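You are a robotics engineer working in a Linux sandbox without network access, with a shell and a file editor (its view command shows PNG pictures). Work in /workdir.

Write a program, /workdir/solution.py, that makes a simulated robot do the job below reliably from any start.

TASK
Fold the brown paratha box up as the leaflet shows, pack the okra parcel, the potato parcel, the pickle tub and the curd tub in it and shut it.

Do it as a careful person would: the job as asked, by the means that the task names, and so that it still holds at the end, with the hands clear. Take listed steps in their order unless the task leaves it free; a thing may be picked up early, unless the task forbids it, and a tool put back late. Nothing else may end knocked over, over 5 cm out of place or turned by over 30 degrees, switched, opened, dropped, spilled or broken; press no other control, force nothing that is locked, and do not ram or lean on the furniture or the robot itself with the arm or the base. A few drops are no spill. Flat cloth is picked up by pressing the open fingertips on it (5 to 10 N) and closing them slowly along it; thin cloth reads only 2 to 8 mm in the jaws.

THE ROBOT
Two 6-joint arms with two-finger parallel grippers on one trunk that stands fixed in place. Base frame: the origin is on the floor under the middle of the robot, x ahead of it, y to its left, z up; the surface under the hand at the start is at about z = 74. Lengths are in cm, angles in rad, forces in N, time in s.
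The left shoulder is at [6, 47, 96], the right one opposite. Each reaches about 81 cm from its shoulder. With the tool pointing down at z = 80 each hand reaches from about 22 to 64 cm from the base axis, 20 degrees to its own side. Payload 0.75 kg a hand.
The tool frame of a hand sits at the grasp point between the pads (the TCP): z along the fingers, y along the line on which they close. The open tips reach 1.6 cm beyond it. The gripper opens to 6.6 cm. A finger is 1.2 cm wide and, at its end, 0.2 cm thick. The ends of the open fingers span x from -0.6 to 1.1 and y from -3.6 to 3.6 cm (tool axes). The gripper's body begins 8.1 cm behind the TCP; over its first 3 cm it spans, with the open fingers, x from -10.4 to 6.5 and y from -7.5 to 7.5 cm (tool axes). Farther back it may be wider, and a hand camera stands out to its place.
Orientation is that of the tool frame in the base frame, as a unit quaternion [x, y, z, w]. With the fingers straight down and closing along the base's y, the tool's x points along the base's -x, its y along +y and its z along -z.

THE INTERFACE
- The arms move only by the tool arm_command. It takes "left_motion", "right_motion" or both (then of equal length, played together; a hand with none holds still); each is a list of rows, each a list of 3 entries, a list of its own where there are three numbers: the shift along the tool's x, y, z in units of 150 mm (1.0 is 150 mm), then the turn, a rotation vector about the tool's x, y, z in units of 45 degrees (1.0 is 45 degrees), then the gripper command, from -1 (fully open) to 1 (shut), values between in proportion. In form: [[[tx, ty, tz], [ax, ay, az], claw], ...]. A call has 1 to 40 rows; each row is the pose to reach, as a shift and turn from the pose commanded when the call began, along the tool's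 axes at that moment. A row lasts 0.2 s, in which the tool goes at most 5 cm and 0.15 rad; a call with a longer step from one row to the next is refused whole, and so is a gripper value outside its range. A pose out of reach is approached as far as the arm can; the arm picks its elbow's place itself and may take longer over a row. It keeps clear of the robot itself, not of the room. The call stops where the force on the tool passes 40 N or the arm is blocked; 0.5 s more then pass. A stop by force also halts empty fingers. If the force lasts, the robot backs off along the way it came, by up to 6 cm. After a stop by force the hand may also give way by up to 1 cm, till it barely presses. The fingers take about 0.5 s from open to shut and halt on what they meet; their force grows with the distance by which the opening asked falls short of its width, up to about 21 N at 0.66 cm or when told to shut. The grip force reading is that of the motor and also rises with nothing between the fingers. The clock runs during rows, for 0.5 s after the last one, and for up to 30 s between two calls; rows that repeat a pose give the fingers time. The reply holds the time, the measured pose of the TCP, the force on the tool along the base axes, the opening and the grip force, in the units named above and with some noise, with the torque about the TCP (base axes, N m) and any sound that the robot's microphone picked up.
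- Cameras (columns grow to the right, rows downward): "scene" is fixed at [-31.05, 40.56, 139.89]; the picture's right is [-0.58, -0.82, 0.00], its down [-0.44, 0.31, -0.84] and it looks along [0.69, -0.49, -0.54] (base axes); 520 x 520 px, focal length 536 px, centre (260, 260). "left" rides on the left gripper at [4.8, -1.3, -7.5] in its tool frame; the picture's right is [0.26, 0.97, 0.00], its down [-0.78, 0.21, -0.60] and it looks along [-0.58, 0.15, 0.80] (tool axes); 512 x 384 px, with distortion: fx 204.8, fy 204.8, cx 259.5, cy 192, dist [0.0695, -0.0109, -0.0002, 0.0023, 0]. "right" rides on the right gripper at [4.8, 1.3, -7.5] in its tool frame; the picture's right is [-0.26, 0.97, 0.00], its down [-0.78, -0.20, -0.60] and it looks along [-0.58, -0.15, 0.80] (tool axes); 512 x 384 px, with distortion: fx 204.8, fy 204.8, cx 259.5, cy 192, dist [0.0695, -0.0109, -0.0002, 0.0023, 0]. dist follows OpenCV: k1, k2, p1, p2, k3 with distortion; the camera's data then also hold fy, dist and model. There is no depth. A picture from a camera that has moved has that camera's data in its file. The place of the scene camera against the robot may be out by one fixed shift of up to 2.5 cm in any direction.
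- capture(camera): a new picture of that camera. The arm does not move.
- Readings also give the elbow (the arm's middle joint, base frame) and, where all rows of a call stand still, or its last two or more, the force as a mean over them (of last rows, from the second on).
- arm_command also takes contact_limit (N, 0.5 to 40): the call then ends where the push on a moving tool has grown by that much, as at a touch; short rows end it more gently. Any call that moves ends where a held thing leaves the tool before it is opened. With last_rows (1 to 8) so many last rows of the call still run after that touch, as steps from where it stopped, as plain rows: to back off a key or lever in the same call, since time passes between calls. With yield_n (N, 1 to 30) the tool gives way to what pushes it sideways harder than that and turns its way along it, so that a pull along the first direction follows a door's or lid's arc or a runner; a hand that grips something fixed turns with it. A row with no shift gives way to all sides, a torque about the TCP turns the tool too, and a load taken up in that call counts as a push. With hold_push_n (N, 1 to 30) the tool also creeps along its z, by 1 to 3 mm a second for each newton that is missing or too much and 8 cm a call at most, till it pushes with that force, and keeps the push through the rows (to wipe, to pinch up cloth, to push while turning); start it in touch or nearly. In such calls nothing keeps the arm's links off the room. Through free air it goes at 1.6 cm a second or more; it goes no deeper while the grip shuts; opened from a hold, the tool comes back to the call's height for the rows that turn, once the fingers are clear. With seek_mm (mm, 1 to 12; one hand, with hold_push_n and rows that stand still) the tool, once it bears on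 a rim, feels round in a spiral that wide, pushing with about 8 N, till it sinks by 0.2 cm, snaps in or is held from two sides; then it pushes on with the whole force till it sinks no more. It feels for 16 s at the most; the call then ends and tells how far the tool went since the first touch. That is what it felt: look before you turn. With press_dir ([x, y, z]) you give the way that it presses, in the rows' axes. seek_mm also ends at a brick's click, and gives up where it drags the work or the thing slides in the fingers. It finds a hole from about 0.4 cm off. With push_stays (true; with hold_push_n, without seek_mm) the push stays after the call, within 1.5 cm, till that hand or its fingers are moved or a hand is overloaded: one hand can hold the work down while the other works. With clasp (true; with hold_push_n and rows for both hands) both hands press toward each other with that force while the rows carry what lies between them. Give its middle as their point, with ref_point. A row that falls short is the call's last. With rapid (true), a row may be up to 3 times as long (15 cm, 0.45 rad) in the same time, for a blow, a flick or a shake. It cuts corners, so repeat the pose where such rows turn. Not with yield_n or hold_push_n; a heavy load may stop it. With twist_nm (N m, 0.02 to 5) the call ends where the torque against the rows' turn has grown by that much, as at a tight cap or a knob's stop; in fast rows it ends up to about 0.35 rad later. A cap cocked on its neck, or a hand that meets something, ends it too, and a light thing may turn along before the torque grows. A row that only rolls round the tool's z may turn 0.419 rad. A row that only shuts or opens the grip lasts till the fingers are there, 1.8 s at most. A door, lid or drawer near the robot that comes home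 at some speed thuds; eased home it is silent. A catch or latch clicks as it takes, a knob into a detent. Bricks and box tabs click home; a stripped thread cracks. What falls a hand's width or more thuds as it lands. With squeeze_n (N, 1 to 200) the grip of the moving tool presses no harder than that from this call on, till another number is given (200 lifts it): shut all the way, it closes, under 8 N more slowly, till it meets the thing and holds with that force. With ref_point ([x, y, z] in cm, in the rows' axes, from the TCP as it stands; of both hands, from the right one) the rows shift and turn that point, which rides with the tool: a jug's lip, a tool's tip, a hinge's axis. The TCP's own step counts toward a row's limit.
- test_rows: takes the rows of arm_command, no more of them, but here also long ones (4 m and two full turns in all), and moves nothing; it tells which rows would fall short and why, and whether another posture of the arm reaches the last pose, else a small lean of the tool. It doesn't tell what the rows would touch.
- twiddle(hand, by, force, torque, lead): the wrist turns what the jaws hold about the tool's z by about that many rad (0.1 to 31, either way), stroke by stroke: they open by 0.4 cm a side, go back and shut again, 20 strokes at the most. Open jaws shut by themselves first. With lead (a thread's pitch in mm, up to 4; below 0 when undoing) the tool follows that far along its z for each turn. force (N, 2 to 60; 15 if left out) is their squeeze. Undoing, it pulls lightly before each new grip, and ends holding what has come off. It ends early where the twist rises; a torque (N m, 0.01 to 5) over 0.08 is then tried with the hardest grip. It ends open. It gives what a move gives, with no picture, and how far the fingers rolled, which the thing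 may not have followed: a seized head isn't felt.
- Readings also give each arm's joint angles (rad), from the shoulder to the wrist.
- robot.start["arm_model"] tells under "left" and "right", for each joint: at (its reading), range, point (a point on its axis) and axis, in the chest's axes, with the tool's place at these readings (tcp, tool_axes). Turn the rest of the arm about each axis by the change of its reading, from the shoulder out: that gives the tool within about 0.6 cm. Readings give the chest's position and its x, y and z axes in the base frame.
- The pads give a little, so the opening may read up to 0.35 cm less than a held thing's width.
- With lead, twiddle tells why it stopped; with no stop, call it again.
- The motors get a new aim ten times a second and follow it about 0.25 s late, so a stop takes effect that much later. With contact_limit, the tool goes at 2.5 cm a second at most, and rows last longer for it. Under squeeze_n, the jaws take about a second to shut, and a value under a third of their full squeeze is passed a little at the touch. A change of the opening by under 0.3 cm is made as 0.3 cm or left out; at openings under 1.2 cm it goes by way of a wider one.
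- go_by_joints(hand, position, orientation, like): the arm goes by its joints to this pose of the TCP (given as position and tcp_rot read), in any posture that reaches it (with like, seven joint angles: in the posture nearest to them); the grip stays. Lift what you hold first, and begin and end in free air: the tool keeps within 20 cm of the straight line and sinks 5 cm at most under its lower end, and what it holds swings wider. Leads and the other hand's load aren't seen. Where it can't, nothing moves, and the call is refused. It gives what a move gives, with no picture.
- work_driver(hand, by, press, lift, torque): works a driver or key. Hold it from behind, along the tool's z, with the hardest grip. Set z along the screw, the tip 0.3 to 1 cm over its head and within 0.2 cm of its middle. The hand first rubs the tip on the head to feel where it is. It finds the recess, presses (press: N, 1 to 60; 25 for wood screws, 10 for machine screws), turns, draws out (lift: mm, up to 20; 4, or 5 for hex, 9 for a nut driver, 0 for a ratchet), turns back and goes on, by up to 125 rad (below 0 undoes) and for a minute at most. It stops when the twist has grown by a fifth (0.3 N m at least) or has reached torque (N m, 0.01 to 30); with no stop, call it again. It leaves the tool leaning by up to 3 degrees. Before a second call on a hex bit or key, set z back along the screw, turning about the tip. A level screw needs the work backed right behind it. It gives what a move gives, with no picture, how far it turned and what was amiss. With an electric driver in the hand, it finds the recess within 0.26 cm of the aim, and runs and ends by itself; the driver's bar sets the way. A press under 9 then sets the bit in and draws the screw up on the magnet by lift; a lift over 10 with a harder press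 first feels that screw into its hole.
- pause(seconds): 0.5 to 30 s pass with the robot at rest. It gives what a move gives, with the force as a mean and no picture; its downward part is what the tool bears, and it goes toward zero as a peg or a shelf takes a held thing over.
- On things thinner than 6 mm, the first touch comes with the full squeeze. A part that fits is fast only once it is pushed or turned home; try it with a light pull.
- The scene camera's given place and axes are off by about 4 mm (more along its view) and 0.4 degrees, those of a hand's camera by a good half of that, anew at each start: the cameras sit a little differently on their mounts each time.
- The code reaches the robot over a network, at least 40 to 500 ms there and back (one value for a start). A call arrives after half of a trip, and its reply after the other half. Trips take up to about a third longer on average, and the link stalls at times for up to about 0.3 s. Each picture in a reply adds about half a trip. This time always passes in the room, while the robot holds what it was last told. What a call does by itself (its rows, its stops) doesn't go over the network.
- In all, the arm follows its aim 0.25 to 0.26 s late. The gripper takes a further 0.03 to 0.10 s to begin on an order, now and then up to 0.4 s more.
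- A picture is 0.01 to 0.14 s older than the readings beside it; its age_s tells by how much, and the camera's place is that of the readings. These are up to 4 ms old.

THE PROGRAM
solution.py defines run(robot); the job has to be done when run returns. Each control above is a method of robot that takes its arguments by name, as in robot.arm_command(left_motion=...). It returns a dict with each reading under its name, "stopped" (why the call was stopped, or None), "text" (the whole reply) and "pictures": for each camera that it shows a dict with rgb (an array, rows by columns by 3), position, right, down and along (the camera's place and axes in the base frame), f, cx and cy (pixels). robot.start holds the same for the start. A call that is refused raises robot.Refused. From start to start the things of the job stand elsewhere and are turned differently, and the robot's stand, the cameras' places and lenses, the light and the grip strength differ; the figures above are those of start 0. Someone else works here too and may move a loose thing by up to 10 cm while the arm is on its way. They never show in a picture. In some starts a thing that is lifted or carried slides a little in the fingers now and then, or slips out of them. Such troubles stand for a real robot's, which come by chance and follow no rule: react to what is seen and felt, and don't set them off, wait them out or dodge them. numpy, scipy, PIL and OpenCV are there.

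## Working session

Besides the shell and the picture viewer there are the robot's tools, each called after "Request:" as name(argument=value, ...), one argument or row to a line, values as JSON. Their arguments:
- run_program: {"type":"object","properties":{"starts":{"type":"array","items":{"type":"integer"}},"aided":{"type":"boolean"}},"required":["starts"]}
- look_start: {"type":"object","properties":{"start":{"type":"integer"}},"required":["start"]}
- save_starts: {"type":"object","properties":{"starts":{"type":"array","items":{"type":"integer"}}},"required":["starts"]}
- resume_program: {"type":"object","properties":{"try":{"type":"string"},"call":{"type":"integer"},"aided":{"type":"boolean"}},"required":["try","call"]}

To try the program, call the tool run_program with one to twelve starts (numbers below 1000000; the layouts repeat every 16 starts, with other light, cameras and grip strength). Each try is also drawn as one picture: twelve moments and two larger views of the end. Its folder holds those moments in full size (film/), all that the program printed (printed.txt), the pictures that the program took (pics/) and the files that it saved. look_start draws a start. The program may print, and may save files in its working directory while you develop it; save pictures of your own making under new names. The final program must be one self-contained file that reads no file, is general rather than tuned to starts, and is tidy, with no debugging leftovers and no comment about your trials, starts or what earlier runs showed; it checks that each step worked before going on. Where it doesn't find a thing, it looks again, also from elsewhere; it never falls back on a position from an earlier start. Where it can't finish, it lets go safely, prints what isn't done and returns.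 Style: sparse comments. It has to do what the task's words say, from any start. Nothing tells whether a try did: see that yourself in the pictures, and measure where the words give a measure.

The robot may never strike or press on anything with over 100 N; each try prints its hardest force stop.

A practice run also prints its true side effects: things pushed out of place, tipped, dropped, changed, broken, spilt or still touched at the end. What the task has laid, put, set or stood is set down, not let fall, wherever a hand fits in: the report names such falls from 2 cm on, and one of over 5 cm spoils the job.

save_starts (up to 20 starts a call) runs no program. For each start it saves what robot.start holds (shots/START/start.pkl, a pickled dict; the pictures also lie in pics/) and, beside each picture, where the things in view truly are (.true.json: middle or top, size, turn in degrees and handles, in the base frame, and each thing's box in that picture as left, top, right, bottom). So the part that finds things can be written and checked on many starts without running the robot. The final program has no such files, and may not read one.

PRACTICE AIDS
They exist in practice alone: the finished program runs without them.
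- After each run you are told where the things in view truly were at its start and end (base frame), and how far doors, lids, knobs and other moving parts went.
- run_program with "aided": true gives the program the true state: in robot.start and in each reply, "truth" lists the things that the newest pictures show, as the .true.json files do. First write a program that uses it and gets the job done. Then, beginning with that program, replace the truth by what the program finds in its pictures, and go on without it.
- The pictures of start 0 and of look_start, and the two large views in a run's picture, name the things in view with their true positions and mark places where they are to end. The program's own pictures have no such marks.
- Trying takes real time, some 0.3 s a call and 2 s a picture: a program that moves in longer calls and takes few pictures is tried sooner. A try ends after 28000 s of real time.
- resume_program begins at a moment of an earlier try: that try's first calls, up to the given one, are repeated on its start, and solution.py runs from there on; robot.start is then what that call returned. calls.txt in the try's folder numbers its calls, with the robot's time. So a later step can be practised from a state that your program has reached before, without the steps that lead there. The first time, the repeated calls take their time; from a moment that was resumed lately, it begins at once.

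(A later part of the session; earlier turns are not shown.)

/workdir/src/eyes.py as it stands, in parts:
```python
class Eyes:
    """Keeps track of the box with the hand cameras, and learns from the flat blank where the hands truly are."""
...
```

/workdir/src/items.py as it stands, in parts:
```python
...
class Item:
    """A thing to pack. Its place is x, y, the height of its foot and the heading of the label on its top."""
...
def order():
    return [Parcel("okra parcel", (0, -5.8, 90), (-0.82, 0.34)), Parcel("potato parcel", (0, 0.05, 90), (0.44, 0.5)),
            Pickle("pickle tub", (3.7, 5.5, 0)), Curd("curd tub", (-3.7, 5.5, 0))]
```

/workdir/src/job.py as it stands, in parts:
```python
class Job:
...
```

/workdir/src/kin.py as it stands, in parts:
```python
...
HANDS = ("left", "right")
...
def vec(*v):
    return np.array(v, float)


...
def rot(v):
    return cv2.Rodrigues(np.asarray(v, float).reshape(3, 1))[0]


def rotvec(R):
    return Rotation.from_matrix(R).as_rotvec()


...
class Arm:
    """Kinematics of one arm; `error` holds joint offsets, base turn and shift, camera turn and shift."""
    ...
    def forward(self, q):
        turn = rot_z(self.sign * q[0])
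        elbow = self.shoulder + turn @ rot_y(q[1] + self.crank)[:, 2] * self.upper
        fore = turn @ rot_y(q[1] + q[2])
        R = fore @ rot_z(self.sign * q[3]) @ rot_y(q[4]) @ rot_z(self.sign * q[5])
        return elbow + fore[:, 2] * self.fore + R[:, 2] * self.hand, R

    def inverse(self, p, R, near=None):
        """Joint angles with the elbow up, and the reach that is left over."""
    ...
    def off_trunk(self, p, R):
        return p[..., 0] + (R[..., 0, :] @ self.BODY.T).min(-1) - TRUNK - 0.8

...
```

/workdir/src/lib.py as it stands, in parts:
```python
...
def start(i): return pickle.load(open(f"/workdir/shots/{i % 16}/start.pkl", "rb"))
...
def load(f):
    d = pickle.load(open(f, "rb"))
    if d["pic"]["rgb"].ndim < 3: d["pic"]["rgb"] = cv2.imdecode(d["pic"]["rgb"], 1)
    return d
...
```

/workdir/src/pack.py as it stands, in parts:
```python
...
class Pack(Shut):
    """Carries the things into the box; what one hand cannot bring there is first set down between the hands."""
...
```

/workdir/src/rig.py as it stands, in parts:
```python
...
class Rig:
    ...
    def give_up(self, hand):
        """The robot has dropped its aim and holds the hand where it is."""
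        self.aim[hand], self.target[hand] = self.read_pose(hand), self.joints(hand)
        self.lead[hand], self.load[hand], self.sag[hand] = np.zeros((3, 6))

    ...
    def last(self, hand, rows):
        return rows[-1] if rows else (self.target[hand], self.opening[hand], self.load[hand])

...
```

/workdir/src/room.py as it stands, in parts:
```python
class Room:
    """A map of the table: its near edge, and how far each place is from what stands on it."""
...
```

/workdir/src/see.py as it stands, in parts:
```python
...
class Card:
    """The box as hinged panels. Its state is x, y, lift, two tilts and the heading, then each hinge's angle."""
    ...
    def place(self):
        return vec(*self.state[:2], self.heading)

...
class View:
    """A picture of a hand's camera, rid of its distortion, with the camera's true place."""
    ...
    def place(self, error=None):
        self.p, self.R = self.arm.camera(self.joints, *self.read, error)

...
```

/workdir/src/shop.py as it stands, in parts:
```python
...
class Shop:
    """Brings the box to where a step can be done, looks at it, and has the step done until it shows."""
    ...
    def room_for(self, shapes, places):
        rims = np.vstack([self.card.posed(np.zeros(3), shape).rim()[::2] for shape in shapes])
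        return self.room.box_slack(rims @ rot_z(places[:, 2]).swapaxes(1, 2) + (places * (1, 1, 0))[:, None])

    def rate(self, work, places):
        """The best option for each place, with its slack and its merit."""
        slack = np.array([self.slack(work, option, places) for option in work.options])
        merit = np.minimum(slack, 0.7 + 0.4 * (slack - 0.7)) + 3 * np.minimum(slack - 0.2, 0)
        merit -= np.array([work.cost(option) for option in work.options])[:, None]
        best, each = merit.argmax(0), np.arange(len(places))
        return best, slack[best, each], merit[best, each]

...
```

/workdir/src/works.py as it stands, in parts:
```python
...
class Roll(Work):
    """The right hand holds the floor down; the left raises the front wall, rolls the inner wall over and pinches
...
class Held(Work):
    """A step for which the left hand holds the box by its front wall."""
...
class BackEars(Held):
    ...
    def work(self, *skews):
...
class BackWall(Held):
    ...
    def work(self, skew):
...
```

```bash
cd /workdir/src; cat items.py pack.py job.py
```

```text
class Top:
    """A picture cast onto a level plane, in square cells."""

    def __init__(self, view, middle, half, cell):
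        self.cell = cell
        self.points = np.mgrid[-half:half:cell, -half:half:cell, 0:1].transpose(1, 2, 3, 0)[:, :, 0] + middle
        pixels = view.project(self.points)
        self.light, self.red, self.yellow = (view.sample(image, pixels) for image in view.colours)
        rays = self.points - view.p
        self.seen = view.sample(view.open, pixels) * (np.hypot(rays[..., 0], rays[..., 1]) < -1.4 * rays[..., 2])
        self.grey = self.tinted(-0.17, -0.24, 0.16) * np.clip(4 * (self.light + 0.1), 0, 1)

    def tinted(self, red, yellow, within):
        return self.seen * np.clip(2 - 1.5 * np.hypot(self.red - red, self.yellow - yellow) / within, 0, 1)

    def stencil(self, heading):
        """Distances from the middle along and across a heading."""
        x, y = np.mgrid[-int(3 / self.cell):int(3 / self.cell) + 1, -int(3 / self.cell):int(3 / self.cell) + 1] * self.cell
        return np.abs(x * math.cos(heading) + y * math.sin(heading)), np.abs(y * math.cos(heading) - x * math.sin(heading))

    def within(self, margin):
        return np.clip(0.5 + margin / self.cell, 0, 1)

    def mean(self, image, weights):
        return cv2.filter2D(np.float32(image), -1, np.float32(weights / weights.sum()), borderType=cv2.BORDER_CONSTANT)


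class Item:
    """A thing to pack. Its place is x, y, the height of its foot and the heading of the label on its top."""

    def __init__(self, name, slot):
        self.name, self.slot, self.place = name, slot, None

    def apart(self, points, place=None):
        """How far points lie outside the thing, as seen from above."""
        place = self.place if place is None else place
        local = np.abs((points[..., :2] - place[:2]) @ rot_z(place[3])[:2, :2]) - self.HALF
        return np.linalg.norm(np.maximum(local, 0), axis=-1) + np.minimum(local.max(-1), 0) - self.RADIUS

    def match(self, view, middle, half, cell, headings):
        top = Top(view, middle, half, cell)
        features = self.features(top)
        scores = np.array([self.likeness(top, *features, *top.stencil(heading)) for heading in headings])
        k, i, j = np.unravel_index(scores.argmax(), scores.shape)
        return scores[k, i, j], top.points[i, j], headings[k]

    def spot(self, view, near, reach):
        """Looks for the thing round a place whose height it has; tells if it is there."""
        _, middle, heading = self.match(view, near[:3] + self.HEIGHT * UP, reach + 3, 0.25, np.radians(np.arange(0, 180, 15)))
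        self.score, middle, heading = self.match(view, middle, 3.5, 0.1, heading + np.radians(np.arange(-10, 11, 2)))
        if self.score > 0.55:
            self.place = vec(*middle[:2], near[2], heading)
        return self.score > 0.55


class Parcel(Item):
    HALF, RADIUS, WIDTH, HEIGHT, TURNS = (2.2, 6.25), 0, 4.4, 2.4, np.radians([0, 180])

    def __init__(self, name, slot, tint):
        super().__init__(name, slot)
        self.tint = tint

    def features(self, top):
        return top.tinted(*self.tint, 0.45), top.grey

    @staticmethod
    def likeness(top, label, foil, u, v):
        inside = top.within(np.minimum(1.6 - u, 1.12 - v))
        rim = top.within(np.minimum(1.95 - u, 1.6 - v)) - inside
        return (top.mean(label, inside) - top.mean(label, rim)) * np.minimum(2 * top.mean(foil, (u < 1.6) * (v > 1.6) * (v < 2.5)), 1)


class Tub(Item):
    HALF, RADIUS, WIDTH, HEIGHT, TURNS = (0, 0), 2.5, 5.0, 2.8, np.radians(np.arange(0, 360, 30))


class Pickle(Tub):
    @staticmethod
    def features(top):
        return [top.seen * np.clip(3 * (top.red - top.yellow - 0.3), 0, 1), top.seen]

    @staticmethod
    def likeness(top, red, seen, u, v):
        label = top.within(np.minimum(1.9 - u, 0.65 - v))
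        return top.mean(red, top.within(2.45 - np.hypot(u, v)) - label) * top.mean(seen - red, label)


class Curd(Tub):
    def features(self, top):
        paper = cv2.morphologyEx(top.light, cv2.MORPH_CLOSE, np.ones((2 * int(0.5 / top.cell) + 1,) * 2))
        white = top.tinted(-0.17, -0.24, 0.16) * np.clip(5 * (paper - 0.2), 0, 1)
        ink = np.clip((paper - top.light - 0.03) / 0.12, 0, 1)
        gx, gy = np.gradient(top.light, top.cell)
        outline = np.zeros_like(ink)
        for x, y in map(polar, range(0, 360, 15)):
            step = cv2.dilate(np.float32(np.clip(np.abs(x * gx + y * gy) / (np.hypot(gx, gy) + 0.03), 0, 1) ** 4), np.ones((2, 2)))
            outline += np.roll(step, np.round(-self.RADIUS / top.cell * vec(x, y)).astype(int), (0, 1)) / 24
        return white * ink, white * (1 - ink), np.minimum(outline / 0.5, 1)

    @staticmethod
    def likeness(top, ink, white, outline, u, v):
        text = top.within(np.minimum(1.85 - u, 0.6 - v))
        lid = top.within(2.4 - np.hypot(u, v)) - text
        return 1.3 * top.mean(ink, text) * top.mean(white, lid) ** 2 * outline


def order():
    return [Parcel("okra parcel", (0, -5.8, 90), (-0.82, 0.34)), Parcel("potato parcel", (0, 0.05, 90), (0.44, 0.5)),
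            Pickle("pickle tub", (3.7, 5.5, 0)), Curd("curd tub", (-3.7, 5.5, 0))]


class Shut(Work):
    """Lifts the lid over from behind, then spans it with the open fingers, which bend its flap in behind the front wall."""

    title, tries = "shut the lid with its flaps inside", 3
    options = [(0,), (12,), (24,), (-12,)]
    shapes = [{}, {"back wall": 90, "lid": 20}]
    SWING = [(25, 10, 16), (45, 14, 14), (65, 16, 11), (80, 18, 9), (90, 20, 8), (90, 35, 9), (90, 50, 12), (90, 62, 14.5)]

    @staticmethod
    def hinge(card, skew):
        return Crease(card, (0, -9.95), (0, -1), 1, skew)

    @staticmethod
    def spanning(k, lid, lean, gap, off=0.15):
        return k.pose(1, *on_lid(90, lid, 14.52, off), lean, gap)

    def tucking(self, k, lid, flap):
        along, down = vec(4.8, 0.2) + 3.2 * polar(flap)
        return self.spanning(k, lid, math.degrees(math.atan2(down, along)) + lid - 90, math.hypot(along, down))

    def lifting(self, k, wall, lid):
        """The way of the shut fingers down behind the lid, in under it and up with it."""
        swing = [station for station in self.SWING if sum(station[:2]) > min(wall + lid + 5, 135)]
        under = on_lid(wall, lid, swing[0][2], 3)
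        if wall + lid < 30:
            under = vec(21, np.clip(on_lid(wall, lid, 19.22)[1] - 1.2, 0.5, 1.5))
        entry = [k.pose(0, *place, -50, 0) for place in ((29.5, 16), (29, max(3, under[1])), under)]
        return entry, [k.pose(1, *on_lid(w, l, d, 0.15), -50 + 0.6 * max(0, w + l - 125), 0) for w, l, d in swing]

    def poses(self, card, skew):
        k, slid = self.hinge(card, skew), self.hinge(card.posed(card.place + card.towards(0, 3)), skew)
        entry, swing = self.lifting(k, 18, 0)
        look = Crease(card, (-5, -4), (0, -1), 1).pose(0, 0, 18, 0, 0)
        ways = [look] + entry + swing[::2] + [self.spanning(slid, 62, -34, FULL_GAP), self.tucking(slid, 81, 100), self.spanning(slid, 90, 0, 3)]
        return [("right", p, R) for p, R, _ in ways]

    def observe(self, lid, low=45):
        self.card["back wall"], self.card["lid"] = 90, lid
        self.shop.touched({"back wall": (low, 96), "lid": (15, 99), "lid flap": (25, 99)})
        return self.shop.track("left") > 0.5

    def done(self):
        return self.card["back wall"] + self.card["lid"] > 173

    def do(self, skew):
        rig, card, shop = self.rig, self.card, self.shop
        k = self.hinge(card, skew)
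        entry, swing = self.lifting(k, card["back wall"], card["lid"])
        shop.fly("right", *entry[0])
        shop.fly("left", *shop.vantage("left", card.at(0, 3, 3), card.at(-9, 26, 22)))
        self.go(*entry[1:], squeeze_n=200, within=0.3)
        card["back wall"], card["lid"] = 90, 52
        self.move(*swing, step=1.5)
        self.move(*(self.spanning(k, 62, -34, gap) for gap in (0, 3, FULL_GAP)))
        card.state[:2] += card.towards(0, 2)[:2]
        if not self.observe(52, 84):
            raise Balked
        k = self.hinge(card, skew)
        self.go(*(self.spanning(k, lid, lean, FULL_GAP) for lid, lean in ((62, -34), (66, -10), (70, 5))), step=0.8)
        for stations in (((70, 75), (70, 90), (70, 105), (70, 113)), ((75, 113), (80, 113)), ((81, 100),)):
            self.move(*(self.tucking(k, *station) for station in stations), step=0.3)
        self.move(*(self.spanning(k, *station) for station in ((82, 12, 5.6), (82, -8, 5.6), (85, -5, 3), (90, 0, 3))), step=0.6)
        self.move(*[self.spanning(k, 90, 0, 3)] * 2, push=-8 * UP)
        card["lid flap"] = 86
        self.move(self.spanning(k, 90, 0, 3, 2), step=1)
        self.move(self.spanning(k, 90, 0, 3, 14))

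    def check(self, option):
        return self.observe(90) and self.done()


class Pack(Shut):
    """Carries the things into the box; what one hand cannot bring there is first set down between the hands."""

    title, shapes = "pack the box", [{}, {"back wall": 90}]
    GRASPS = list(itertools.product((0, 12, 24, -12), (0, 10, -10, 20, -20)))
    SPOTS = np.mgrid[24:53:2.0, -22:23:2.0].reshape(2, -1).T
    SEARCH = [(45, 14), (42, -6), (42, 32), (58, 8), (36, -26), (30, 10)]

    def __init__(self, shop, items):
        super().__init__(shop)
        self.items, self.overview = items, None

    def liking(self, places):
        return np.minimum(-31 - places[:, 1], 0) / 4

    def slot(self, item, card):
        x, y, heading = item.slot
        return vec(*card.at(x, y, 0.2), card.heading + math.radians(heading))

    def poses(self, card, skew):
        return super().poses(card, skew) + [("right", *self.hold(self.slot(item, card), skew, 0)) for item in self.items[:2]]

    def packed(self, item):
        if item.place is None:
            return False
        off = item.place - self.slot(item, self.card)
        return np.abs(off[:2] @ rot_z(self.card.heading)[:2, :2]).max() < 1.1 and (isinstance(item, Tub) or abs(math.sin(off[3])) < 0.2)

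    def check(self, option):
        return all(map(self.packed, self.items))

    @staticmethod
    def hold(places, skew, tilt):
        """The pose of a hand that holds a thing at this place, with the fingers leaning sideways and along their closing line."""
        R = rot_z(places[..., 3] - math.pi / 2) @ rot_about(0, math.radians(tilt)) @ DOWN @ rot_y(math.radians(skew))
        return places[..., :3] + 1.1 * UP - R @ vec(0.3, 0, 1.55), R

    def in_box(self, points):
        """How far points lie inside the walls of the box."""
        return 9.45 - np.abs((points[..., :2] - self.card.centre[:2]) @ rot_z(self.card.heading)[:2, :2]).max(-1)

    def free(self, item, points):
        """How far points are from the other things and the walls of the box."""
        others = [other.apart(points) for other in self.items if other is not item and other.place is not None]
        return np.minimum.reduce(others + [np.abs(self.in_box(points))])

    def ease(self, hand, item, places):
        """For each grasp and place: the merit of the best way round to hold the thing, and the place turned that way."""
        arm = self.rig.arms[hand]
        turned = places[:, None] + item.TURNS[:, None] * (0, 0, 0, 1)
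        tips = np.array([(x * (item.WIDTH / 2 + 0.7), y * 0.7, 0) for x in (1, -1) for y in (1, -1)])
        room = self.free(item, turned[..., None, :3] + tips @ rot_z(-turned[..., 3])).min(-1) + 0.5
        merit = []
        for skew, tilt in self.GRASPS:
            p, R = self.hold(turned, skew, tilt)
            slack = np.minimum.reduce([arm.slack(p, R), arm.slack(p + 7 * UP, R), room, np.ones_like(room)])
            spin = np.abs(arm.joints_for(p, R)[0][..., 5])
            merit.append(slack - 1 + 4 * np.minimum(slack - 0.2, 0) - 0.1 * spin - abs(skew) / 120 - abs(tilt) / 25)
        return np.max(merit, -1), turned[np.arange(len(places)), np.argmax(merit, -1)]

    def leg(self, hand, item, sources, targets):
        """The merits of carries from a place to places, or from places to a place, and a function that gives one of them."""
        (take, sources), (put, targets) = self.ease(hand, item, sources), self.ease(hand, item, targets)
        merit, grasp = (take + put).max(0), (take + put).argmax(0)
        return merit, lambda k: (hand, self.GRASPS[grasp[k]], sources[grasp[k], k % sources.shape[1]], targets[grasp[k], k % targets.shape[1]])

    def spots(self, item):
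        """Places on the bare table where a thing can be set down."""
        headings = np.radians(np.arange(0, 180, 30) if isinstance(item, Parcel) else [0])
        places = np.array([(x, y, TABLE, heading) for x, y in self.SPOTS for heading in headings])
        outline = np.mgrid[-1:2, -1:1.1:0.5, 0:1].reshape(3, -1).T * vec(*np.add(item.HALF, item.RADIUS) + (1.5, 0.7), 0)
        points = places[:, None, :3] + outline @ rot_z(-places[:, 3])
        room, view = self.shop.room, self.overview
        pixels = view.project(points)
        covered = (view.sample(view.clear, pixels) - view.sample(view.bare, pixels)).mean(1)
        slack = np.minimum.reduce([room.clearance(points), points[..., 0].min(1) - room.edge, self.free(item, points).min(1) - 1,
                                   -2 - self.in_box(points).max(1), 2 - 6 * covered])
        return places[slack > 0], np.minimum(slack[slack > 0], 1.5) / 2

    def route(self, item):
        """The next carry of a thing: hand, grasp, and where it is taken and set down."""
        here, slot = item.place[None], self.slot(item, self.card)[None]
        merit, carry = max((self.leg(hand, item, here, slot) for hand in HANDS), key=lambda leg: leg[0][0])
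        best, way = merit[0], carry(0)
        if best < -2:
            spots, liking = self.spots(item)
            for giver, taker in (HANDS, HANDS[::-1]) if len(spots) else ():
                merit, carry = self.leg(giver, item, here, spots)
                merit = merit + self.leg(taker, item, spots, slot)[0] + liking - 1
                if merit.max() > best:
                    best, way = merit.max(), carry(merit.argmax())
        if best < -12:
            raise Trouble("the hands do not reach the " + item.name)
        return way

    def foot(self, point):
        return TABLE + (0.2 if self.in_box(point) > 0 else 0.4 if self.shop.room.clearance(point[None] * (1, 1, 0) + TABLE * UP) < -1 else 0)

    def sight(self, item, view, near, reach):
        if not item.spot(view, vec(*near[:2], self.foot(near[:3])), reach):
            return False
        return item.spot(view, vec(*item.place[:2], self.foot(item.place[:3])), 0.5)

    def find(self, item):
        """Looks for a thing round where it was last seen, then all over the table."""
        shop = self.shop
        for x, y in ([] if item.place is None else [item.place[:2]]) + self.SEARCH + [self.card.centre[:2]]:
            hand, target = HANDS[int(y < -12)], vec(x, y, TABLE + 2)
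            self.rig.park(HANDS[hand == "left"], shop.over)
            shop.fly(hand, *shop.vantage(hand, target, target + (-10, 5 if hand == "left" else -5, 22)))
            self.overview = shop.eyes.view(hand)
            found = [other for other in self.items if (other is item or not self.packed(other)) and self.sight(other, self.overview, target, 27)]
            if item in found:
                return
        raise Trouble("the %s was not found" % item.name)

    def fetch(self, item):
        """Hovers over a thing till it is where the hand expects it, and carries it on."""
        rig, shop = self.rig, self.shop
        hand, grasp, source, target = self.route(item)
        p, R = self.hold(source, *grasp)
        rig.park(HANDS[hand == "left"], shop.over)
        shop.fly(hand, p + 8 * UP, R, 6.2)
        if not self.sight(item, shop.eyes.view(hand), source, 12):
            return self.find(item)
        turn = wrap(2 * (item.place[3] - source[3])) / 2 if isinstance(item, Parcel) else 0
        if np.linalg.norm(item.place[:2] - source[:2]) > 1.3 or abs(turn) > 0.15:
            return None
        p, R = self.hold(vec(*item.place[:3], source[3] + turn), *grasp)
        self.go((p + 3 * UP, R), hand=hand)
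        self.go((p, R), hand=hand, step=1.5, within=0.25)
        rig.grip(hand, 0, squeeze_n=5)
        rig.grip(hand, 0)
        arrived = self.bring(hand, item, *self.hold(target, *grasp))
        if not arrived:
            self.bring(hand, item, p, R)
        p, R = rig.goal(hand)
        rig.grip(hand, min(rig.gap(hand) + 1.0, FULL_GAP))
        self.move((p + 3 * UP, R), (p + 8 * UP, R, 6.2), hand=hand)
        item.place = target if arrived else vec(*p[:2], *item.place[2:])
        if not (arrived and self.sight(item, shop.eyes.view(hand), target, 6)):
            self.find(item)

    def holds(self, hand, item):
        return item.WIDTH - 0.9 < self.rig.gap(hand) < item.WIDTH + 0.7

    def bring(self, hand, item, p, R):
        """Lifts the held thing no higher than need be and sets it down at a pose; tells if nothing went amiss."""
        rig = self.rig
        height = 7.5 if self.in_box(np.linspace(rig.goal(hand)[0], p, 12)).max() > -8 else 4.6
        return (self.holds(hand, item) and rig.fly(hand, p + 4 * UP, R, 0, p[2] + height, carrying=True)
                and rig.go(hand, (p + 3.1 * UP, R), carrying=True) and self.holds(hand, item)
                and rig.move(hand, (p + 0.05 * UP, R), step=0.8, carrying=True))

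    def do(self, skew):
        for item in self.items:
            for _ in range(9):
                if item.place is None:
                    self.find(item)
                if self.packed(item):
                    break
                try:
                    self.fetch(item)
                except Balked:
                    self.shop.withdraw()
                    self.find(item)
            else:
                raise Trouble("could not pack the " + item.name)


class Job:
    def __init__(self, robot):
        self.rig = Rig(robot)
        self.eyes = Eyes(self.rig)
        self.shop = None
        self.steps = [self.survey, self.sides, self.ears, self.inner_wall, self.front_wall, self.roll, self.lid_flaps,
                      self.back_ears, self.back_wall, self.pack, self.shut]

    def survey(self):
        views = self.eyes.calibrate()
        self.shop = Shop(self.rig, self.eyes, Room(views, self.eyes.card))

    def easiest_first(self, works):
        shop = self.shop
        while works:
            here = shop.card.place[None]
            work = max(works, key=lambda w: shop.rate(w, here)[2][0] + 3 * min(shop.room_for(w.shapes, here)[0], 0))
            shop.carry_out(work)
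            works.remove(work)

    def sides(self):
        self.easiest_first([Fold(self.shop, name + " side", (9.6 * s, 0), (s, 0), s, 5.19, 158, 77, (2, -2, -5, 5))
                            for name, s in (("left", 1), ("right", -1))])

    def ears(self):
        self.easiest_first([Ear(self.shop, sx, sy) for sx in (-1, 1) for sy in (1, -1)])

    def inner_wall(self):
        self.shop.carry_out(Fold(self.shop, "inner wall", (0, 15.375), (0, 1), -1, 5.315, 152, 65, (-2, 0, 2)))

    def front_wall(self):
        self.shop.carry_out(FrontWall(self.shop))

    def roll(self):
        self.shop.carry_out(Roll(self.shop))

    def lid_flaps(self):
        works = [Fold(self.shop, name + " lid wing", (9.24 * s, -26.5), (s, 0), s, 4.52, 174, 88, (0, 2, -2))
                 for name, s in (("left", 1), ("right", -1))]
        self.easiest_first(works + [Fold(self.shop, "lid flap", (0, -34.45), (0, -1), 1, 4.49, 120, 55, (0, 2, -2))])

    def back_ears(self):
        self.shop.carry_out(BackEars(self.shop))

    def back_wall(self):
        self.shop.carry_out(BackWall(self.shop))

    def pack(self):
        self.shop.carry_out(Pack(self.shop, order()))

    def shut(self):
        self.shop.carry_out(Shut(self.shop))
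        for hand in HANDS:
            self.rig.park(hand, self.shop.over)
```

```bash
cd /workdir/src; cat dbg.py lib.py t4.py t2.py lg.py; cat ../dev/lg.sh
```

```text
import sys, types, pickle, os, time as _time, traceback
np.set_printoptions(precision=2, suppress=True, linewidth=250)
_log = open("log.txt", "w", buffering=1)
def log(*a):
    print(*a, file=_log)
_STD = ("stops so far", "time", "left_", "right_", "left j", "right j", "chest")
_short = lambda k: "".join(w[0] for w in k.split())
class Spy:
    def __init__(s, robot):
        s.robot, s.start, s.Refused, s.calls, s.truth, s.rig, s.unsure = robot, robot.start, robot.Refused, 0, {}, None, ()
        s.take(robot.start)
    def take(s, r):
        for t in r.get("truth") or []:
            s.truth[t["name"].replace("brown paratha box ", "")] = dict(t, call=s.calls)
    def brief(s):
        b = s.truth.get("brown paratha box")
        if not b: return ""
        return "| %s %.0f %s " % (b["centre"], (b["yaw"] % 360) - 180, b["tilt"] or "") + " ".join("%s=%.0f" % (_short(k), t["now"]) for k, t in sorted(s.truth.items()) if "now" in t and abs(t["now"]) > 0.9 and t["call"] == s.calls)
    def __getattr__(s, name):
        def call(**kw):
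            r = getattr(s.robot, name)(**kw)
            s.calls += 1; s.take(r)
            if name == "arm_command" and s.rig:
                rig = s.rig; rig.reading = r
                h = "left" if "left_motion" in kw else "right"
                extra = [l[:110] for l in r["text"].split("\n") if not l.startswith(_STD)]
                p, R = rig.pose(h); g, G = rig.goal(h)
                log(s.calls, "t%.1f" % r["time"], h[0], len(kw[h + "_motion"]), "at", p, "err", p - g, np.degrees(rotvec(R @ G.T)).round(1), "F", rig.force(h), "gap", rig.gap(h), r[h + "_finger_force"], *extra, s.brief())
            return r
        return call
SPY = None
def after(cls, name):
    def deco(f):
        old = getattr(cls, name)
        def new(self, *a, **k):
            out = old(self, *a, **k); f(self, out, *a, **k); return out
        setattr(cls, name, new)
    return deco
def before(cls, name):
    def deco(f):
        old = getattr(cls, name)
        def new(self, *a, **k):
            f(self, *a, **k); return old(self, *a, **k)
        setattr(cls, name, new)
    return deco
def true_state(card):
    T = SPY.truth; s = card.state.copy()
    if "brown paratha box" not in T: return s
    b = T["brown paratha box"]
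    s[:2] = b["centre"][:2]; s[5] = wrap(math.radians(b["yaw"] + 180))
    for n in card.NAMES[1:]:
        if n in T: s[card.index(n)] = math.radians(T[n].get("now", 0))
    return s
def compare(card, *tag):
    s = true_state(card); e = card.state - s
    log("SEE", SPY.calls, *tag, card.state[:2], "%.0f" % math.degrees(card.heading), "err", e[:2], "%.1f" % math.degrees(wrap(e[5])),
        " ".join("%s=%.0f/%.0f" % (_short(n), card[n], math.degrees(s[card.index(n)])) for n in card.NAMES[1:] if abs(wrap(e[card.index(n)])) > 0.09 or n in getattr(SPY, "unsure", ())))
@after(Rig, "__init__")
def _(rig, out, robot): SPY.rig = rig
@after(Rig, "look")
def _(rig, pic, camera):
    ok, jpg = cv2.imencode(".png", np.asarray(pic["rgb"], np.uint8))
    pickle.dump(dict(pic=dict(pic, rgb=jpg), truth=SPY.truth, error={h: a.error for h, a in rig.arms.items()}, state=SPY.eyes.card.state.copy(), tints=SPY.eyes.tints[camera].astype(np.float32) if camera in HANDS else None), open("p%04d.pkl" % SPY.calls, "wb"))
@after(Eyes, "__init__")
def _(eyes, out, rig): SPY.eyes = eyes
@after(Eyes, "sighting")
def _(eyes, s, view):
    if not s: log("CAL no sighting", SPY.calls)
@after(Eyes, "adjust")
def _(eyes, ok, S):
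    if not ok or len(S) > 15: log("CAL", SPY.calls, len(S), ok, "worst %.1f prior %.1f" % (max(eyes.misfits[1:]), eyes.misfits[0]))
@after(Eyes, "calibrate")
def _(eyes, out):
    compare(eyes.card, "calibrated")
def name_of(w): return getattr(w, "title", type(w).__name__)
@after(Shop, "track")
def _(shop, share, hand):
    SPY.unsure = tuple(shop.unsure); compare(shop.card, hand[0], "share %.2f" % share)
@after(Shop, "plan")
def _(shop, plan, work):
    b, s, m = shop.rate(work, shop.card.place[None])
    log("PLAN", SPY.calls, name_of(work), "here", work.options[b[0]], "slack %.1f room %.1f" % (s[0], shop.room_for(work.shapes, shop.card.place[None])[0]), *(("->", plan[0] * (1, 1, 57.3), plan[1]) if plan else ()))
@before(Shop, "withdraw")
def _(shop): log("BALK", SPY.calls, traceback.format_exc().strip().split("\n")[-6:-2])
@after(Fold, "take")
def _(w, out, k, rest): log("TAKE", SPY.calls, w.name, "rest %.0f inside %.1f depth %.2f" % (rest, *out), "skew", k.skew)
@after(Fold, "bend")
def _(w, out, *a): log("BEND", SPY.calls, "to %.0f" % out)
def save(job, k):
    robot, job.rig.robot = job.rig.robot, None
    pickle.dump((dict(job.__dict__, steps=None), SPY.calls, SPY.truth), open("ck%d.pkl" % k, "wb"))
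    job.rig.robot = robot
    log("CK", k, "call", SPY.calls, "t %.0f" % job.rig.reading["time"], "real %.0f" % (_time.time() - _T0), "next", job.steps[k].__name__ if k < len(job.steps) else "")
_T0 = _time.time()
_m = sys.modules["sol"] = types.ModuleType("sol")
for _n, _c in list(globals().items()):
    if isinstance(_c, type) and _c.__module__ == Rig.__module__ and _c is not Rig or _c is Rig: setattr(_m, _n, _c)
for _c in vars(_m).values():
    if isinstance(_c, type): _c.__module__ = "sol"
def drive(robot, last=99, resume=None):
    global SPY
    SPY = Spy(robot); job = Job(SPY); first = 0
    if robot.start["time"] > 5:
        import glob
        for f in glob.glob("/workdir/runs/%s/ck*.pkl" % resume):
            d, calls, truth = pickle.load(open(f, "rb"))
            if abs(d["rig"].reading["time"] - robot.start["time"]) < 6 and np.abs(d["rig"].joints("right") - job.rig.joints("right")).max() < 0.01:
                first = int(re.search(r"ck(\d+)", f)[1]); job.__dict__.update(d, steps=job.steps)
                job.rig.robot, job.rig.reading, SPY.calls, SPY.rig, SPY.eyes = SPY, robot.start, calls, job.rig, job.eyes
                SPY.truth = dict(truth, **SPY.truth); break
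        else: log("FAIL no checkpoint"); return
    try:
        for k in range(first, min(last, len(job.steps))):
            job.steps[k](); save(job, k + 1)
        log("END ok")
    except Exception as e:
        log("FAIL", SPY.calls, repr(e)); log(traceback.format_exc())
"""Offline harness."""
import os, sys, pickle, glob, time, json
D = os.path.dirname(os.path.abspath(__file__))
for _f in os.environ.get("PARTS", "kin.py rig.py see.py eyes.py room.py shop.py works.py items.py pack.py job.py").split():
    if os.path.exists(f"{D}/{_f}"): exec(compile(open(f"{D}/{_f}").read(), _f, "exec"))
np.set_printoptions(precision=2, suppress=True, linewidth=200)
def start(i): return pickle.load(open(f"/workdir/shots/{i % 16}/start.pkl", "rb"))
class Fake:
    def __init__(s, i): s.start = start(i)
def load(f):
    d = pickle.load(open(f, "rb"))
    if d["pic"]["rgb"].ndim < 3: d["pic"]["rgb"] = cv2.imdecode(d["pic"]["rgb"], 1)
    return d
def true_state(card, T):
    b = T["brown paratha box"]; s = np.zeros(len(card.state))
    s[:2] = b["centre"][:2]; s[5] = wrap(math.radians(b["yaw"] + 180))
    for n in card.NAMES[1:]:
        if n in T: s[card.index(n)] = math.radians(T[n].get("now", 0))
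    return s
def replay(run, i, last=20):
    fs = sorted(glob.glob(f"/workdir/runs/{run:03d}_start{i}/p*.pkl"))[:last]
    ds = [load(f) for f in fs]
    rig = Rig(Fake(i)); E = Eyes(rig)
    for h in HANDS: rig.arms[h].error = ds[-1]["error"][h]
    E.card.state = ds[-1]["state"]
    V = [View(d["pic"], rig.arms[d["pic"]["camera"]], E.tints[d["pic"]["camera"]]) for d in ds if d["pic"]["camera"] in HANDS]
    return rig, E, V, ds[-1]["truth"]
def view_of(f, i):
    d = load(f); h = d["pic"]["camera"]; arm = Arm(h, start(i)); arm.error = d["error"][h]
    return View(d["pic"], arm, d["tints"].astype(float)), d
def draw(card, view, state=None, scale=1.5, extra=()):
    im = cv2.resize(view.rgb[:, :, ::-1] * (0.6 + 0.4 * view.clear[..., None]), None, fx=scale, fy=scale, interpolation=cv2.INTER_CUBIC).clip(0, 255).astype(np.uint8)
    for s, col in [(card.state if state is None else state, (0, 255, 0))] + [(e, (0, 0, 255)) for e in extra]:
        for q in card.outline_in(view, s)[1]: cv2.circle(im, tuple(int(v) for v in np.round((q + .5) * scale - .5)), 1, col, -1)
    return im[::-1, ::-1].copy()
def sheet(ims, cols, out="/workdir/v/m.png"):
    ims = list(ims) + [ims[0] * 0] * (-len(ims) % cols)
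    cv2.imwrite(out, np.vstack([np.hstack(ims[i:i + cols]) for i in range(0, len(ims), cols)]))
import os; os.environ["PARTS"]="kin.py rig.py see.py eyes.py room.py shop.py works.py items.py pack.py job.py"
from lib import *
def fake(self, work):
    t=time.time(); plan=self.plan(work); out=""
    if plan:
        self.card.state[[0,1,5]]=plan[0]; out="-> %s %s"%(np.round(plan[0]*(1,1,57.3)).astype(int),plan[1])
    b,s,m=self.rate(work,self.card.place[None]); room=self.room_for(work.shapes,self.card.place[None])[0]
    if plan or s[0]<0.3 or room<0 or '-v' in sys.argv: print("   ",work.title[-22:],out,work.options[b[0]],"slack %.1f room %.1f  %.1fs"%(s[0],room,time.time()-t), "!!!" if min(s[0],room)<0 else "")
    c=self.card
    if isinstance(work,FrontWall): c[work.name]=47
    elif isinstance(work,Fold): c[work.name]=0.61*(work.peak-16)
    elif isinstance(work,Ear): c[work.name]=73
    elif isinstance(work,BackWall): c["back wall"]=20
    else:
        for n in work.unsure: c[n]=90
Shop.carry_out=fake
for i in map(int,sys.argv[1].split(',')):
    J=Job(Fake(i)); room=Room.__new__(Room); room.edge,room.distance,J.eyes.card.state,err=pickle.load(open(f'/tmp/room{i}.pkl','rb'))
    for h in HANDS: J.rig.arms[h].error=err[h]
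    J.shop=Shop(J.rig,J.eyes,room); print(i,J.eyes.card.place*(1,1,57.3))
    for s in J.steps[1:]: s()
from lib import *
ims=[]
for i in (0,2,3,4,5,7,8,13):
    r,E,V,T=replay(63,i)
    t=time.time(); room=Room(V,E.card); print(i,room.edge,room.box_slack(E.card.rim()),time.time()-t)
    pickle.dump((room.edge,room.distance,E.card.state,{h:a.error for h,a in r.arms.items()}),open(f'/tmp/room{i}.pkl','wb'))
    im=np.stack([np.clip(room.distance*12,0,255),np.where(room.distance>0,100,0),np.clip(-room.distance*30+100*(room.distance<0),0,255)],-1).astype(np.uint8)
    im[int(room.edge)]=255
    im=cv2.resize(im,None,fx=2,fy=2,interpolation=0)
    for p in E.card.rim(): cv2.circle(im,(int(2*p[1]+201),int(2*p[0]+1)),0,(0,255,255))
    ims.append(im[::-1,::-1])
sheet(ims,4)
#!/usr/bin/env python3
"""lg.py run start from to [angles regex]: compact call log in the box frame"""
import sys,re,glob,math,numpy as np
d=glob.glob("/workdir/runs/%03d_start%s"%(int(sys.argv[1]),sys.argv[2]))[0]
a,b=int(sys.argv[3]),int(sys.argv[4]); keep=sys.argv[5].split(",") if len(sys.argv)>5 else None
num=lambda s:np.array([float(v) for v in re.findall(r"-?\d+\.?\d*(?:e-?\d+)?",s)])
for l in open(d+"/log.txt"):
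    l=re.sub(r"  +"," ",l.strip())
    m=re.match(r"(\d+) t([\d.]+) (\w) (\d+) at \[(.*?)\] err \[(.*?)\] \[(.*?)\] F \[(.*?)\] gap (\S+) (\S+) ?(.*?)(?:\| \[(.*?)\] (\S+) (.*))?$",l)
    if m:
        n=int(m[1])
        if not a<=n<=b: continue
        c=num(m[12]) if m[12] else np.array([0,0,74]); h=math.radians(float(m[13] or 0)); B=np.array([[math.cos(h),math.sin(h),0],[-math.sin(h),math.cos(h),0],[0,0,1]])
        p=B@(num(m[5])-(c[0],c[1],74)); e=B@num(m[6]); F=B@num(m[8])
        ang=" ".join(w for w in (m[14] or "").split() if keep is None or w.split("=")[0] in keep or "=" not in w)
        ex=re.sub(r"stopped in row (\d+) \(.*?\): the (held|force|push|\w+).*",r"STOP\1:\2",m[11])
        f=lambda v,k:",".join("%.*f"%(k,x) for x in v)
        print(n,m[3]+m[4],f(p,1),"e"+f(e,1),"F"+f(F,0),"g%s/%.0f"%(m[9],float(m[10])),ex[:40],"|",f(c[:2],1),m[13],ang)
    else:
        m=re.match(r"[A-Z]+ (\d+)",l)
        if m and a<=int(m[1])<=b: print(l[:150])
#!/bin/bash
d=$(ls -d /workdir/runs/*/ | tail -${2:-1} | head -1); echo $d
sed -e 's/  */ /g' -e 's/\[ /[/g' -e 's/ \]/]/g' $d/log.txt | grep -E "${1:-.}" | cut -c1-${W:-220}
```

```bash
cd /workdir/src; cat > t11.py <<'EOF'
"""smoke test with a robot that follows its commands"""
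from lib import *
import traceback
class Refused(Exception): pass
class Bot:
    Refused=Refused
    def __init__(s,i):
        s.start=start(i); s.r={k:v for k,v in s.start.items() if k not in("pictures","arm_model")}
        s.arms={h:Arm(h,s.start) for h in HANDS}
        s.q={h:np.array(s.r[h+"_joint angles"])[Arm.USED] for h in HANDS}
        s.calls=s.rows=s.pics=0; s.width={h:0 for h in HANDS}; s.click=0; s.worst=9; s.where=""
    def arm_command(s,left_motion=None,right_motion=None,**kw):
        h="left" if left_motion else "right"; m=left_motion or right_motion
        assert 1<=len(m)<=40
        a=s.arms[h]; p0,R0=a.forward(s.q[h]); p,R=p0,R0
        for t,w,c in m:
            p1,R1=p0+R0@np.array(t)*15,R0@rot(np.array(w)*math.pi/4)
            assert np.linalg.norm(p1-p)<=5 and np.linalg.norm(rotvec(R.T@R1))<=0.15 and -1<=c<=1 and np.isfinite(t+w).all()
            p,R=p1,R1; s.q[h],spare=a.inverse(p,R,s.q[h])
            lim=min(14*np.minimum(s.q[h]-a.range[:,0],a.range[:,1]-s.q[h]).min(),spare,a.off_trunk(p,R)+0.8)
            if lim<0: print("      LIMIT",s.calls,h,p,"%.1f"%lim,s.q[h],[f.name for f in traceback.extract_stack()[-7:-2]]) if s.where!=s.calls else 0; s.where=s.calls
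        q=np.zeros(7); q[Arm.USED]=s.q[h]; s.calls+=1; s.rows+=len(m)
        s.r=dict(s.r,stopped=None,text="heard: click, click" if s.click else ""); s.r[h+"_joint angles"]=list(q); s.r[h+"_position"]=list(p)
        s.r[h+"_finger_gap"]=max(min(3.3-3.39*c,6.6),s.width[h]); s.r[h+"_finger_force"]=9; s.r[h+"_ft_force"]=[0,0,20]
        return s.r
class V:
    def __init__(s): s.clear=s.bare=np.ones((9,9))
    def project(s,p): return p[...,:2]*0+4
    sample=staticmethod(View.sample)
def view(self,hand): B.pics+=1; return V()
Eyes.view=view
Card.track=lambda self,view,unsure:0.9
def spot(self,view,near,reach):
    t=TRUE[self.name]
    if np.linalg.norm(t[:2]-near[:2])>reach+1: return False
    self.place=vec(*t[:2],near[2],t[3]); return True
Item.spot=spot
_b=Pack.bring
def bring(self,hand,item,p,R):
    B.width[hand]=item.WIDTH; ok=_b(self,hand,item,p,R); B.width[hand]=0
    if ok: TRUE[item.name]=self.last[3].copy()
    return ok
Pack.bring=bring
_r=Pack.route
def route(self,item):
    t=time.time(); w=self.last=_r(self,item); print("      route",item.name,w[0],w[1],w[2]*(1,1,1,57.3),w[3]*(1,1,1,57.3),"%.1fs"%(time.time()-t)); return w
Pack.route=route
_l=Roll.latch
def latch(self,top): B.click=1; _l(self,top); B.click=0
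Roll.latch=latch
_h=Held.do
def hdo(self,*o): B.width["left"]=0.5; _h(self,*o); B.width["left"]=0
Held.do=hdo
_p=Shop.plan
def plan(self,work):
    t=time.time(); pl=_p(self,work); b,s,m=self.rate(work,self.card.place[None]); room=self.room_for(work.shapes,self.card.place[None])[0]
    if pl or s[0]<0.3 or room<0: print("   ",work.title[-22:],work.options[b[0]],"slack %.1f room %.1f"%(s[0],room),*(("->",np.round(pl[0]*(1,1,57.3)),pl[1]) if pl else ()),"%.1fs"%(time.time()-t))
    return pl
Shop.plan=plan
for i in map(int,sys.argv[1].split(',')):
    B=Bot(i); J=Job(B); room=Room.__new__(Room); room.edge,room.distance,J.eyes.card.state,err=pickle.load(open(f'/tmp/room{i}.pkl','rb'))
    T=load(sorted(glob.glob(f"/workdir/runs/063_start{i}/p*.pkl"))[19])["truth"]
    TRUE={n:vec(*T[n]["centre"][:2],74,math.radians(T[n].get("yaw",0))+(math.pi/2 if "parcel" in n else 0)) for n in [o.name for o in order()]}
    for h in HANDS: J.rig.arms[h].error=err[h]; J.rig.give_up(h)
    J.shop=Shop(J.rig,J.eyes,room); print(i,J.eyes.card.place*(1,1,57.3))
    out=[]
    for s in J.steps[1:]:
        c=B.calls,B.rows,B.pics
        try: s()
        except Exception: traceback.print_exc(limit=-3); break
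        out.append("%s %d/%d/%d"%(s.__name__,B.calls-c[0],B.rows-c[1],B.pics-c[2]))
    print("  ",*out)
EOF
ls /tmp/room*.pkl; python3 - <<'EOF'
import pickle,glob
d=pickle.load(open(sorted(glob.glob("/workdir/runs/063_start0/p*.pkl"))[19],'rb'))
for k,v in d["truth"].items():
    if 'parcel' in k or 'tub' in k: print(k,v)
EOF
time python3 t11.py 0
```

```text
/tmp/room0.pkl
/tmp/room13.pkl
/tmp/room2.pkl
/tmp/room3.pkl
/tmp/room4.pkl
/tmp/room5.pkl
/tmp/room7.pkl
/tmp/room8.pkl
okra parcel {'name': 'okra parcel', 'centre': [43.9, 25.2, 75.6], 'size': [4.4, 12.5, 2.4], 'yaw': -124.0, 'tilt': 0, 'foot_top_z': [74.4, 76.8], 'call': 40}
potato parcel {'name': 'potato parcel', 'centre': [40.2, 19.5, 75.6], 'size': [4.4, 12.5, 2.4], 'yaw': -122.0, 'tilt': 0, 'foot_top_z': [74.4, 76.8], 'call': 40}
pickle tub {'name': 'pickle tub', 'centre': [54.4, 18.8, 75.8], 'size': [5.0, 5.0, 2.8], 'yaw': -123.0, 'tilt': 0, 'foot_top_z': [74.4, 77.2], 'call': 40}
curd tub {'name': 'curd tub', 'centre': [50.5, 12.7, 75.8], 'size': [5.0, 5.0, 2.8], 'yaw': -123.0, 'tilt': 0, 'foot_top_z': [74.4, 77.2], 'call': 40}
0 [ 30.64 -18.85 -36.57]
    fold the right side (20, 5) slack 0.4 room -7.7 -> [ 39. -16. -12.] (0, 0, 1) 0.8s
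    fold the inner wall (0, -2) slack -1.3 room 2.7 -> [ 38. -17.  -4.] (0, 0, 1) 0.8s
    wall over and latch it (-25, 12) slack -3.0 room 5.0 -> [ 36. -16. -28.] (0, 0, 1) 0.8s
    fold the left lid wing (20, 2) slack -1.1 room 4.2 -> [ 41.  -5. -24.] (0, 0, -1) 1.1s
    fold the lid flap (10, 0) slack 2.0 room -0.1 0.0s
    fold the lid flap (10, 0) slack 2.0 room -0.1 0.0s
    old the right lid wing (20, 2) slack -3.0 room -2.9 -> [41. -5. -4.] (0, 0, -1) 0.9s
    raise the back wall (-25, 0) slack -4.3 room 2.7 -> [ 36. -14.  16.] (0, -5, 1) 0.7s
    pack the box (0,) slack 2.0 room 5.5 -> [ 34. -32.   8.] (0, 0, 1) 0.6s
      route okra parcel left (0, 0) [ 43.9   25.2   74.4  146.01] [28.  0. 74.  0.] 0.2s
      route okra parcel left (0, 0) [ 43.9   25.2   74.4  146.01] [28.  0. 74.  0.] 0.2s
      route okra parcel left (0, 0) [ 43.9   25.2   74.4  146.01] [28.  0. 74.  0.] 0.2s
      route okra parcel left (0, 0) [ 43.9   25.2   74.4  146.01] [28.  0. 74.  0.] 0.2s
      route okra parcel left (0, 0) [ 43.9   25.2   74.4  146.01] [28.  0. 74.  0.] 0.2s
      route okra parcel left (0, 0) [ 43.9   25.2   74.4  146.01] [28.  0. 74.  0.] 0.2s
      route okra parcel left (0, 0) [ 43.9   25.2   74.4  146.01] [28.  0. 74.  0.] 0.2s
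      route okra parcel left (0, 0) [ 43.9   25.2   74.4  146.01] [28.  0. 74.  0.] 0.2s
      route okra parcel left (0, 0) [ 43.9   25.2   74.4  146.01] [28.  0. 74.  0.] 0.2s
   sides 199/767/15 ears 60/384/8 inner_wall 50/232/4 front_wall 33/128/3 roll 57/197/4 lid_flaps 131/578/11 back_ears 27/133/3 back_wall 38/172/4Traceback (most recent call last):
  File "job.py", line 51, in pack
    self.shop.carry_out(Pack(self.shop, order()))
    ~~~~~~~~~~~~~~~~~~~^^^^^^^^^^^^^^^^^^^^^^^^^^
  File "shop.py", line 255, in carry_out
    work.do(*option)
    ~~~~~~~^^^^^^^^^
  File "pack.py", line 241, in do
    raise Trouble("could not pack the " + item.name)
lib.Trouble: could not pack the okra parcel

real	0m11.235s
user	0m10.802s
sys	0m0.628s
```

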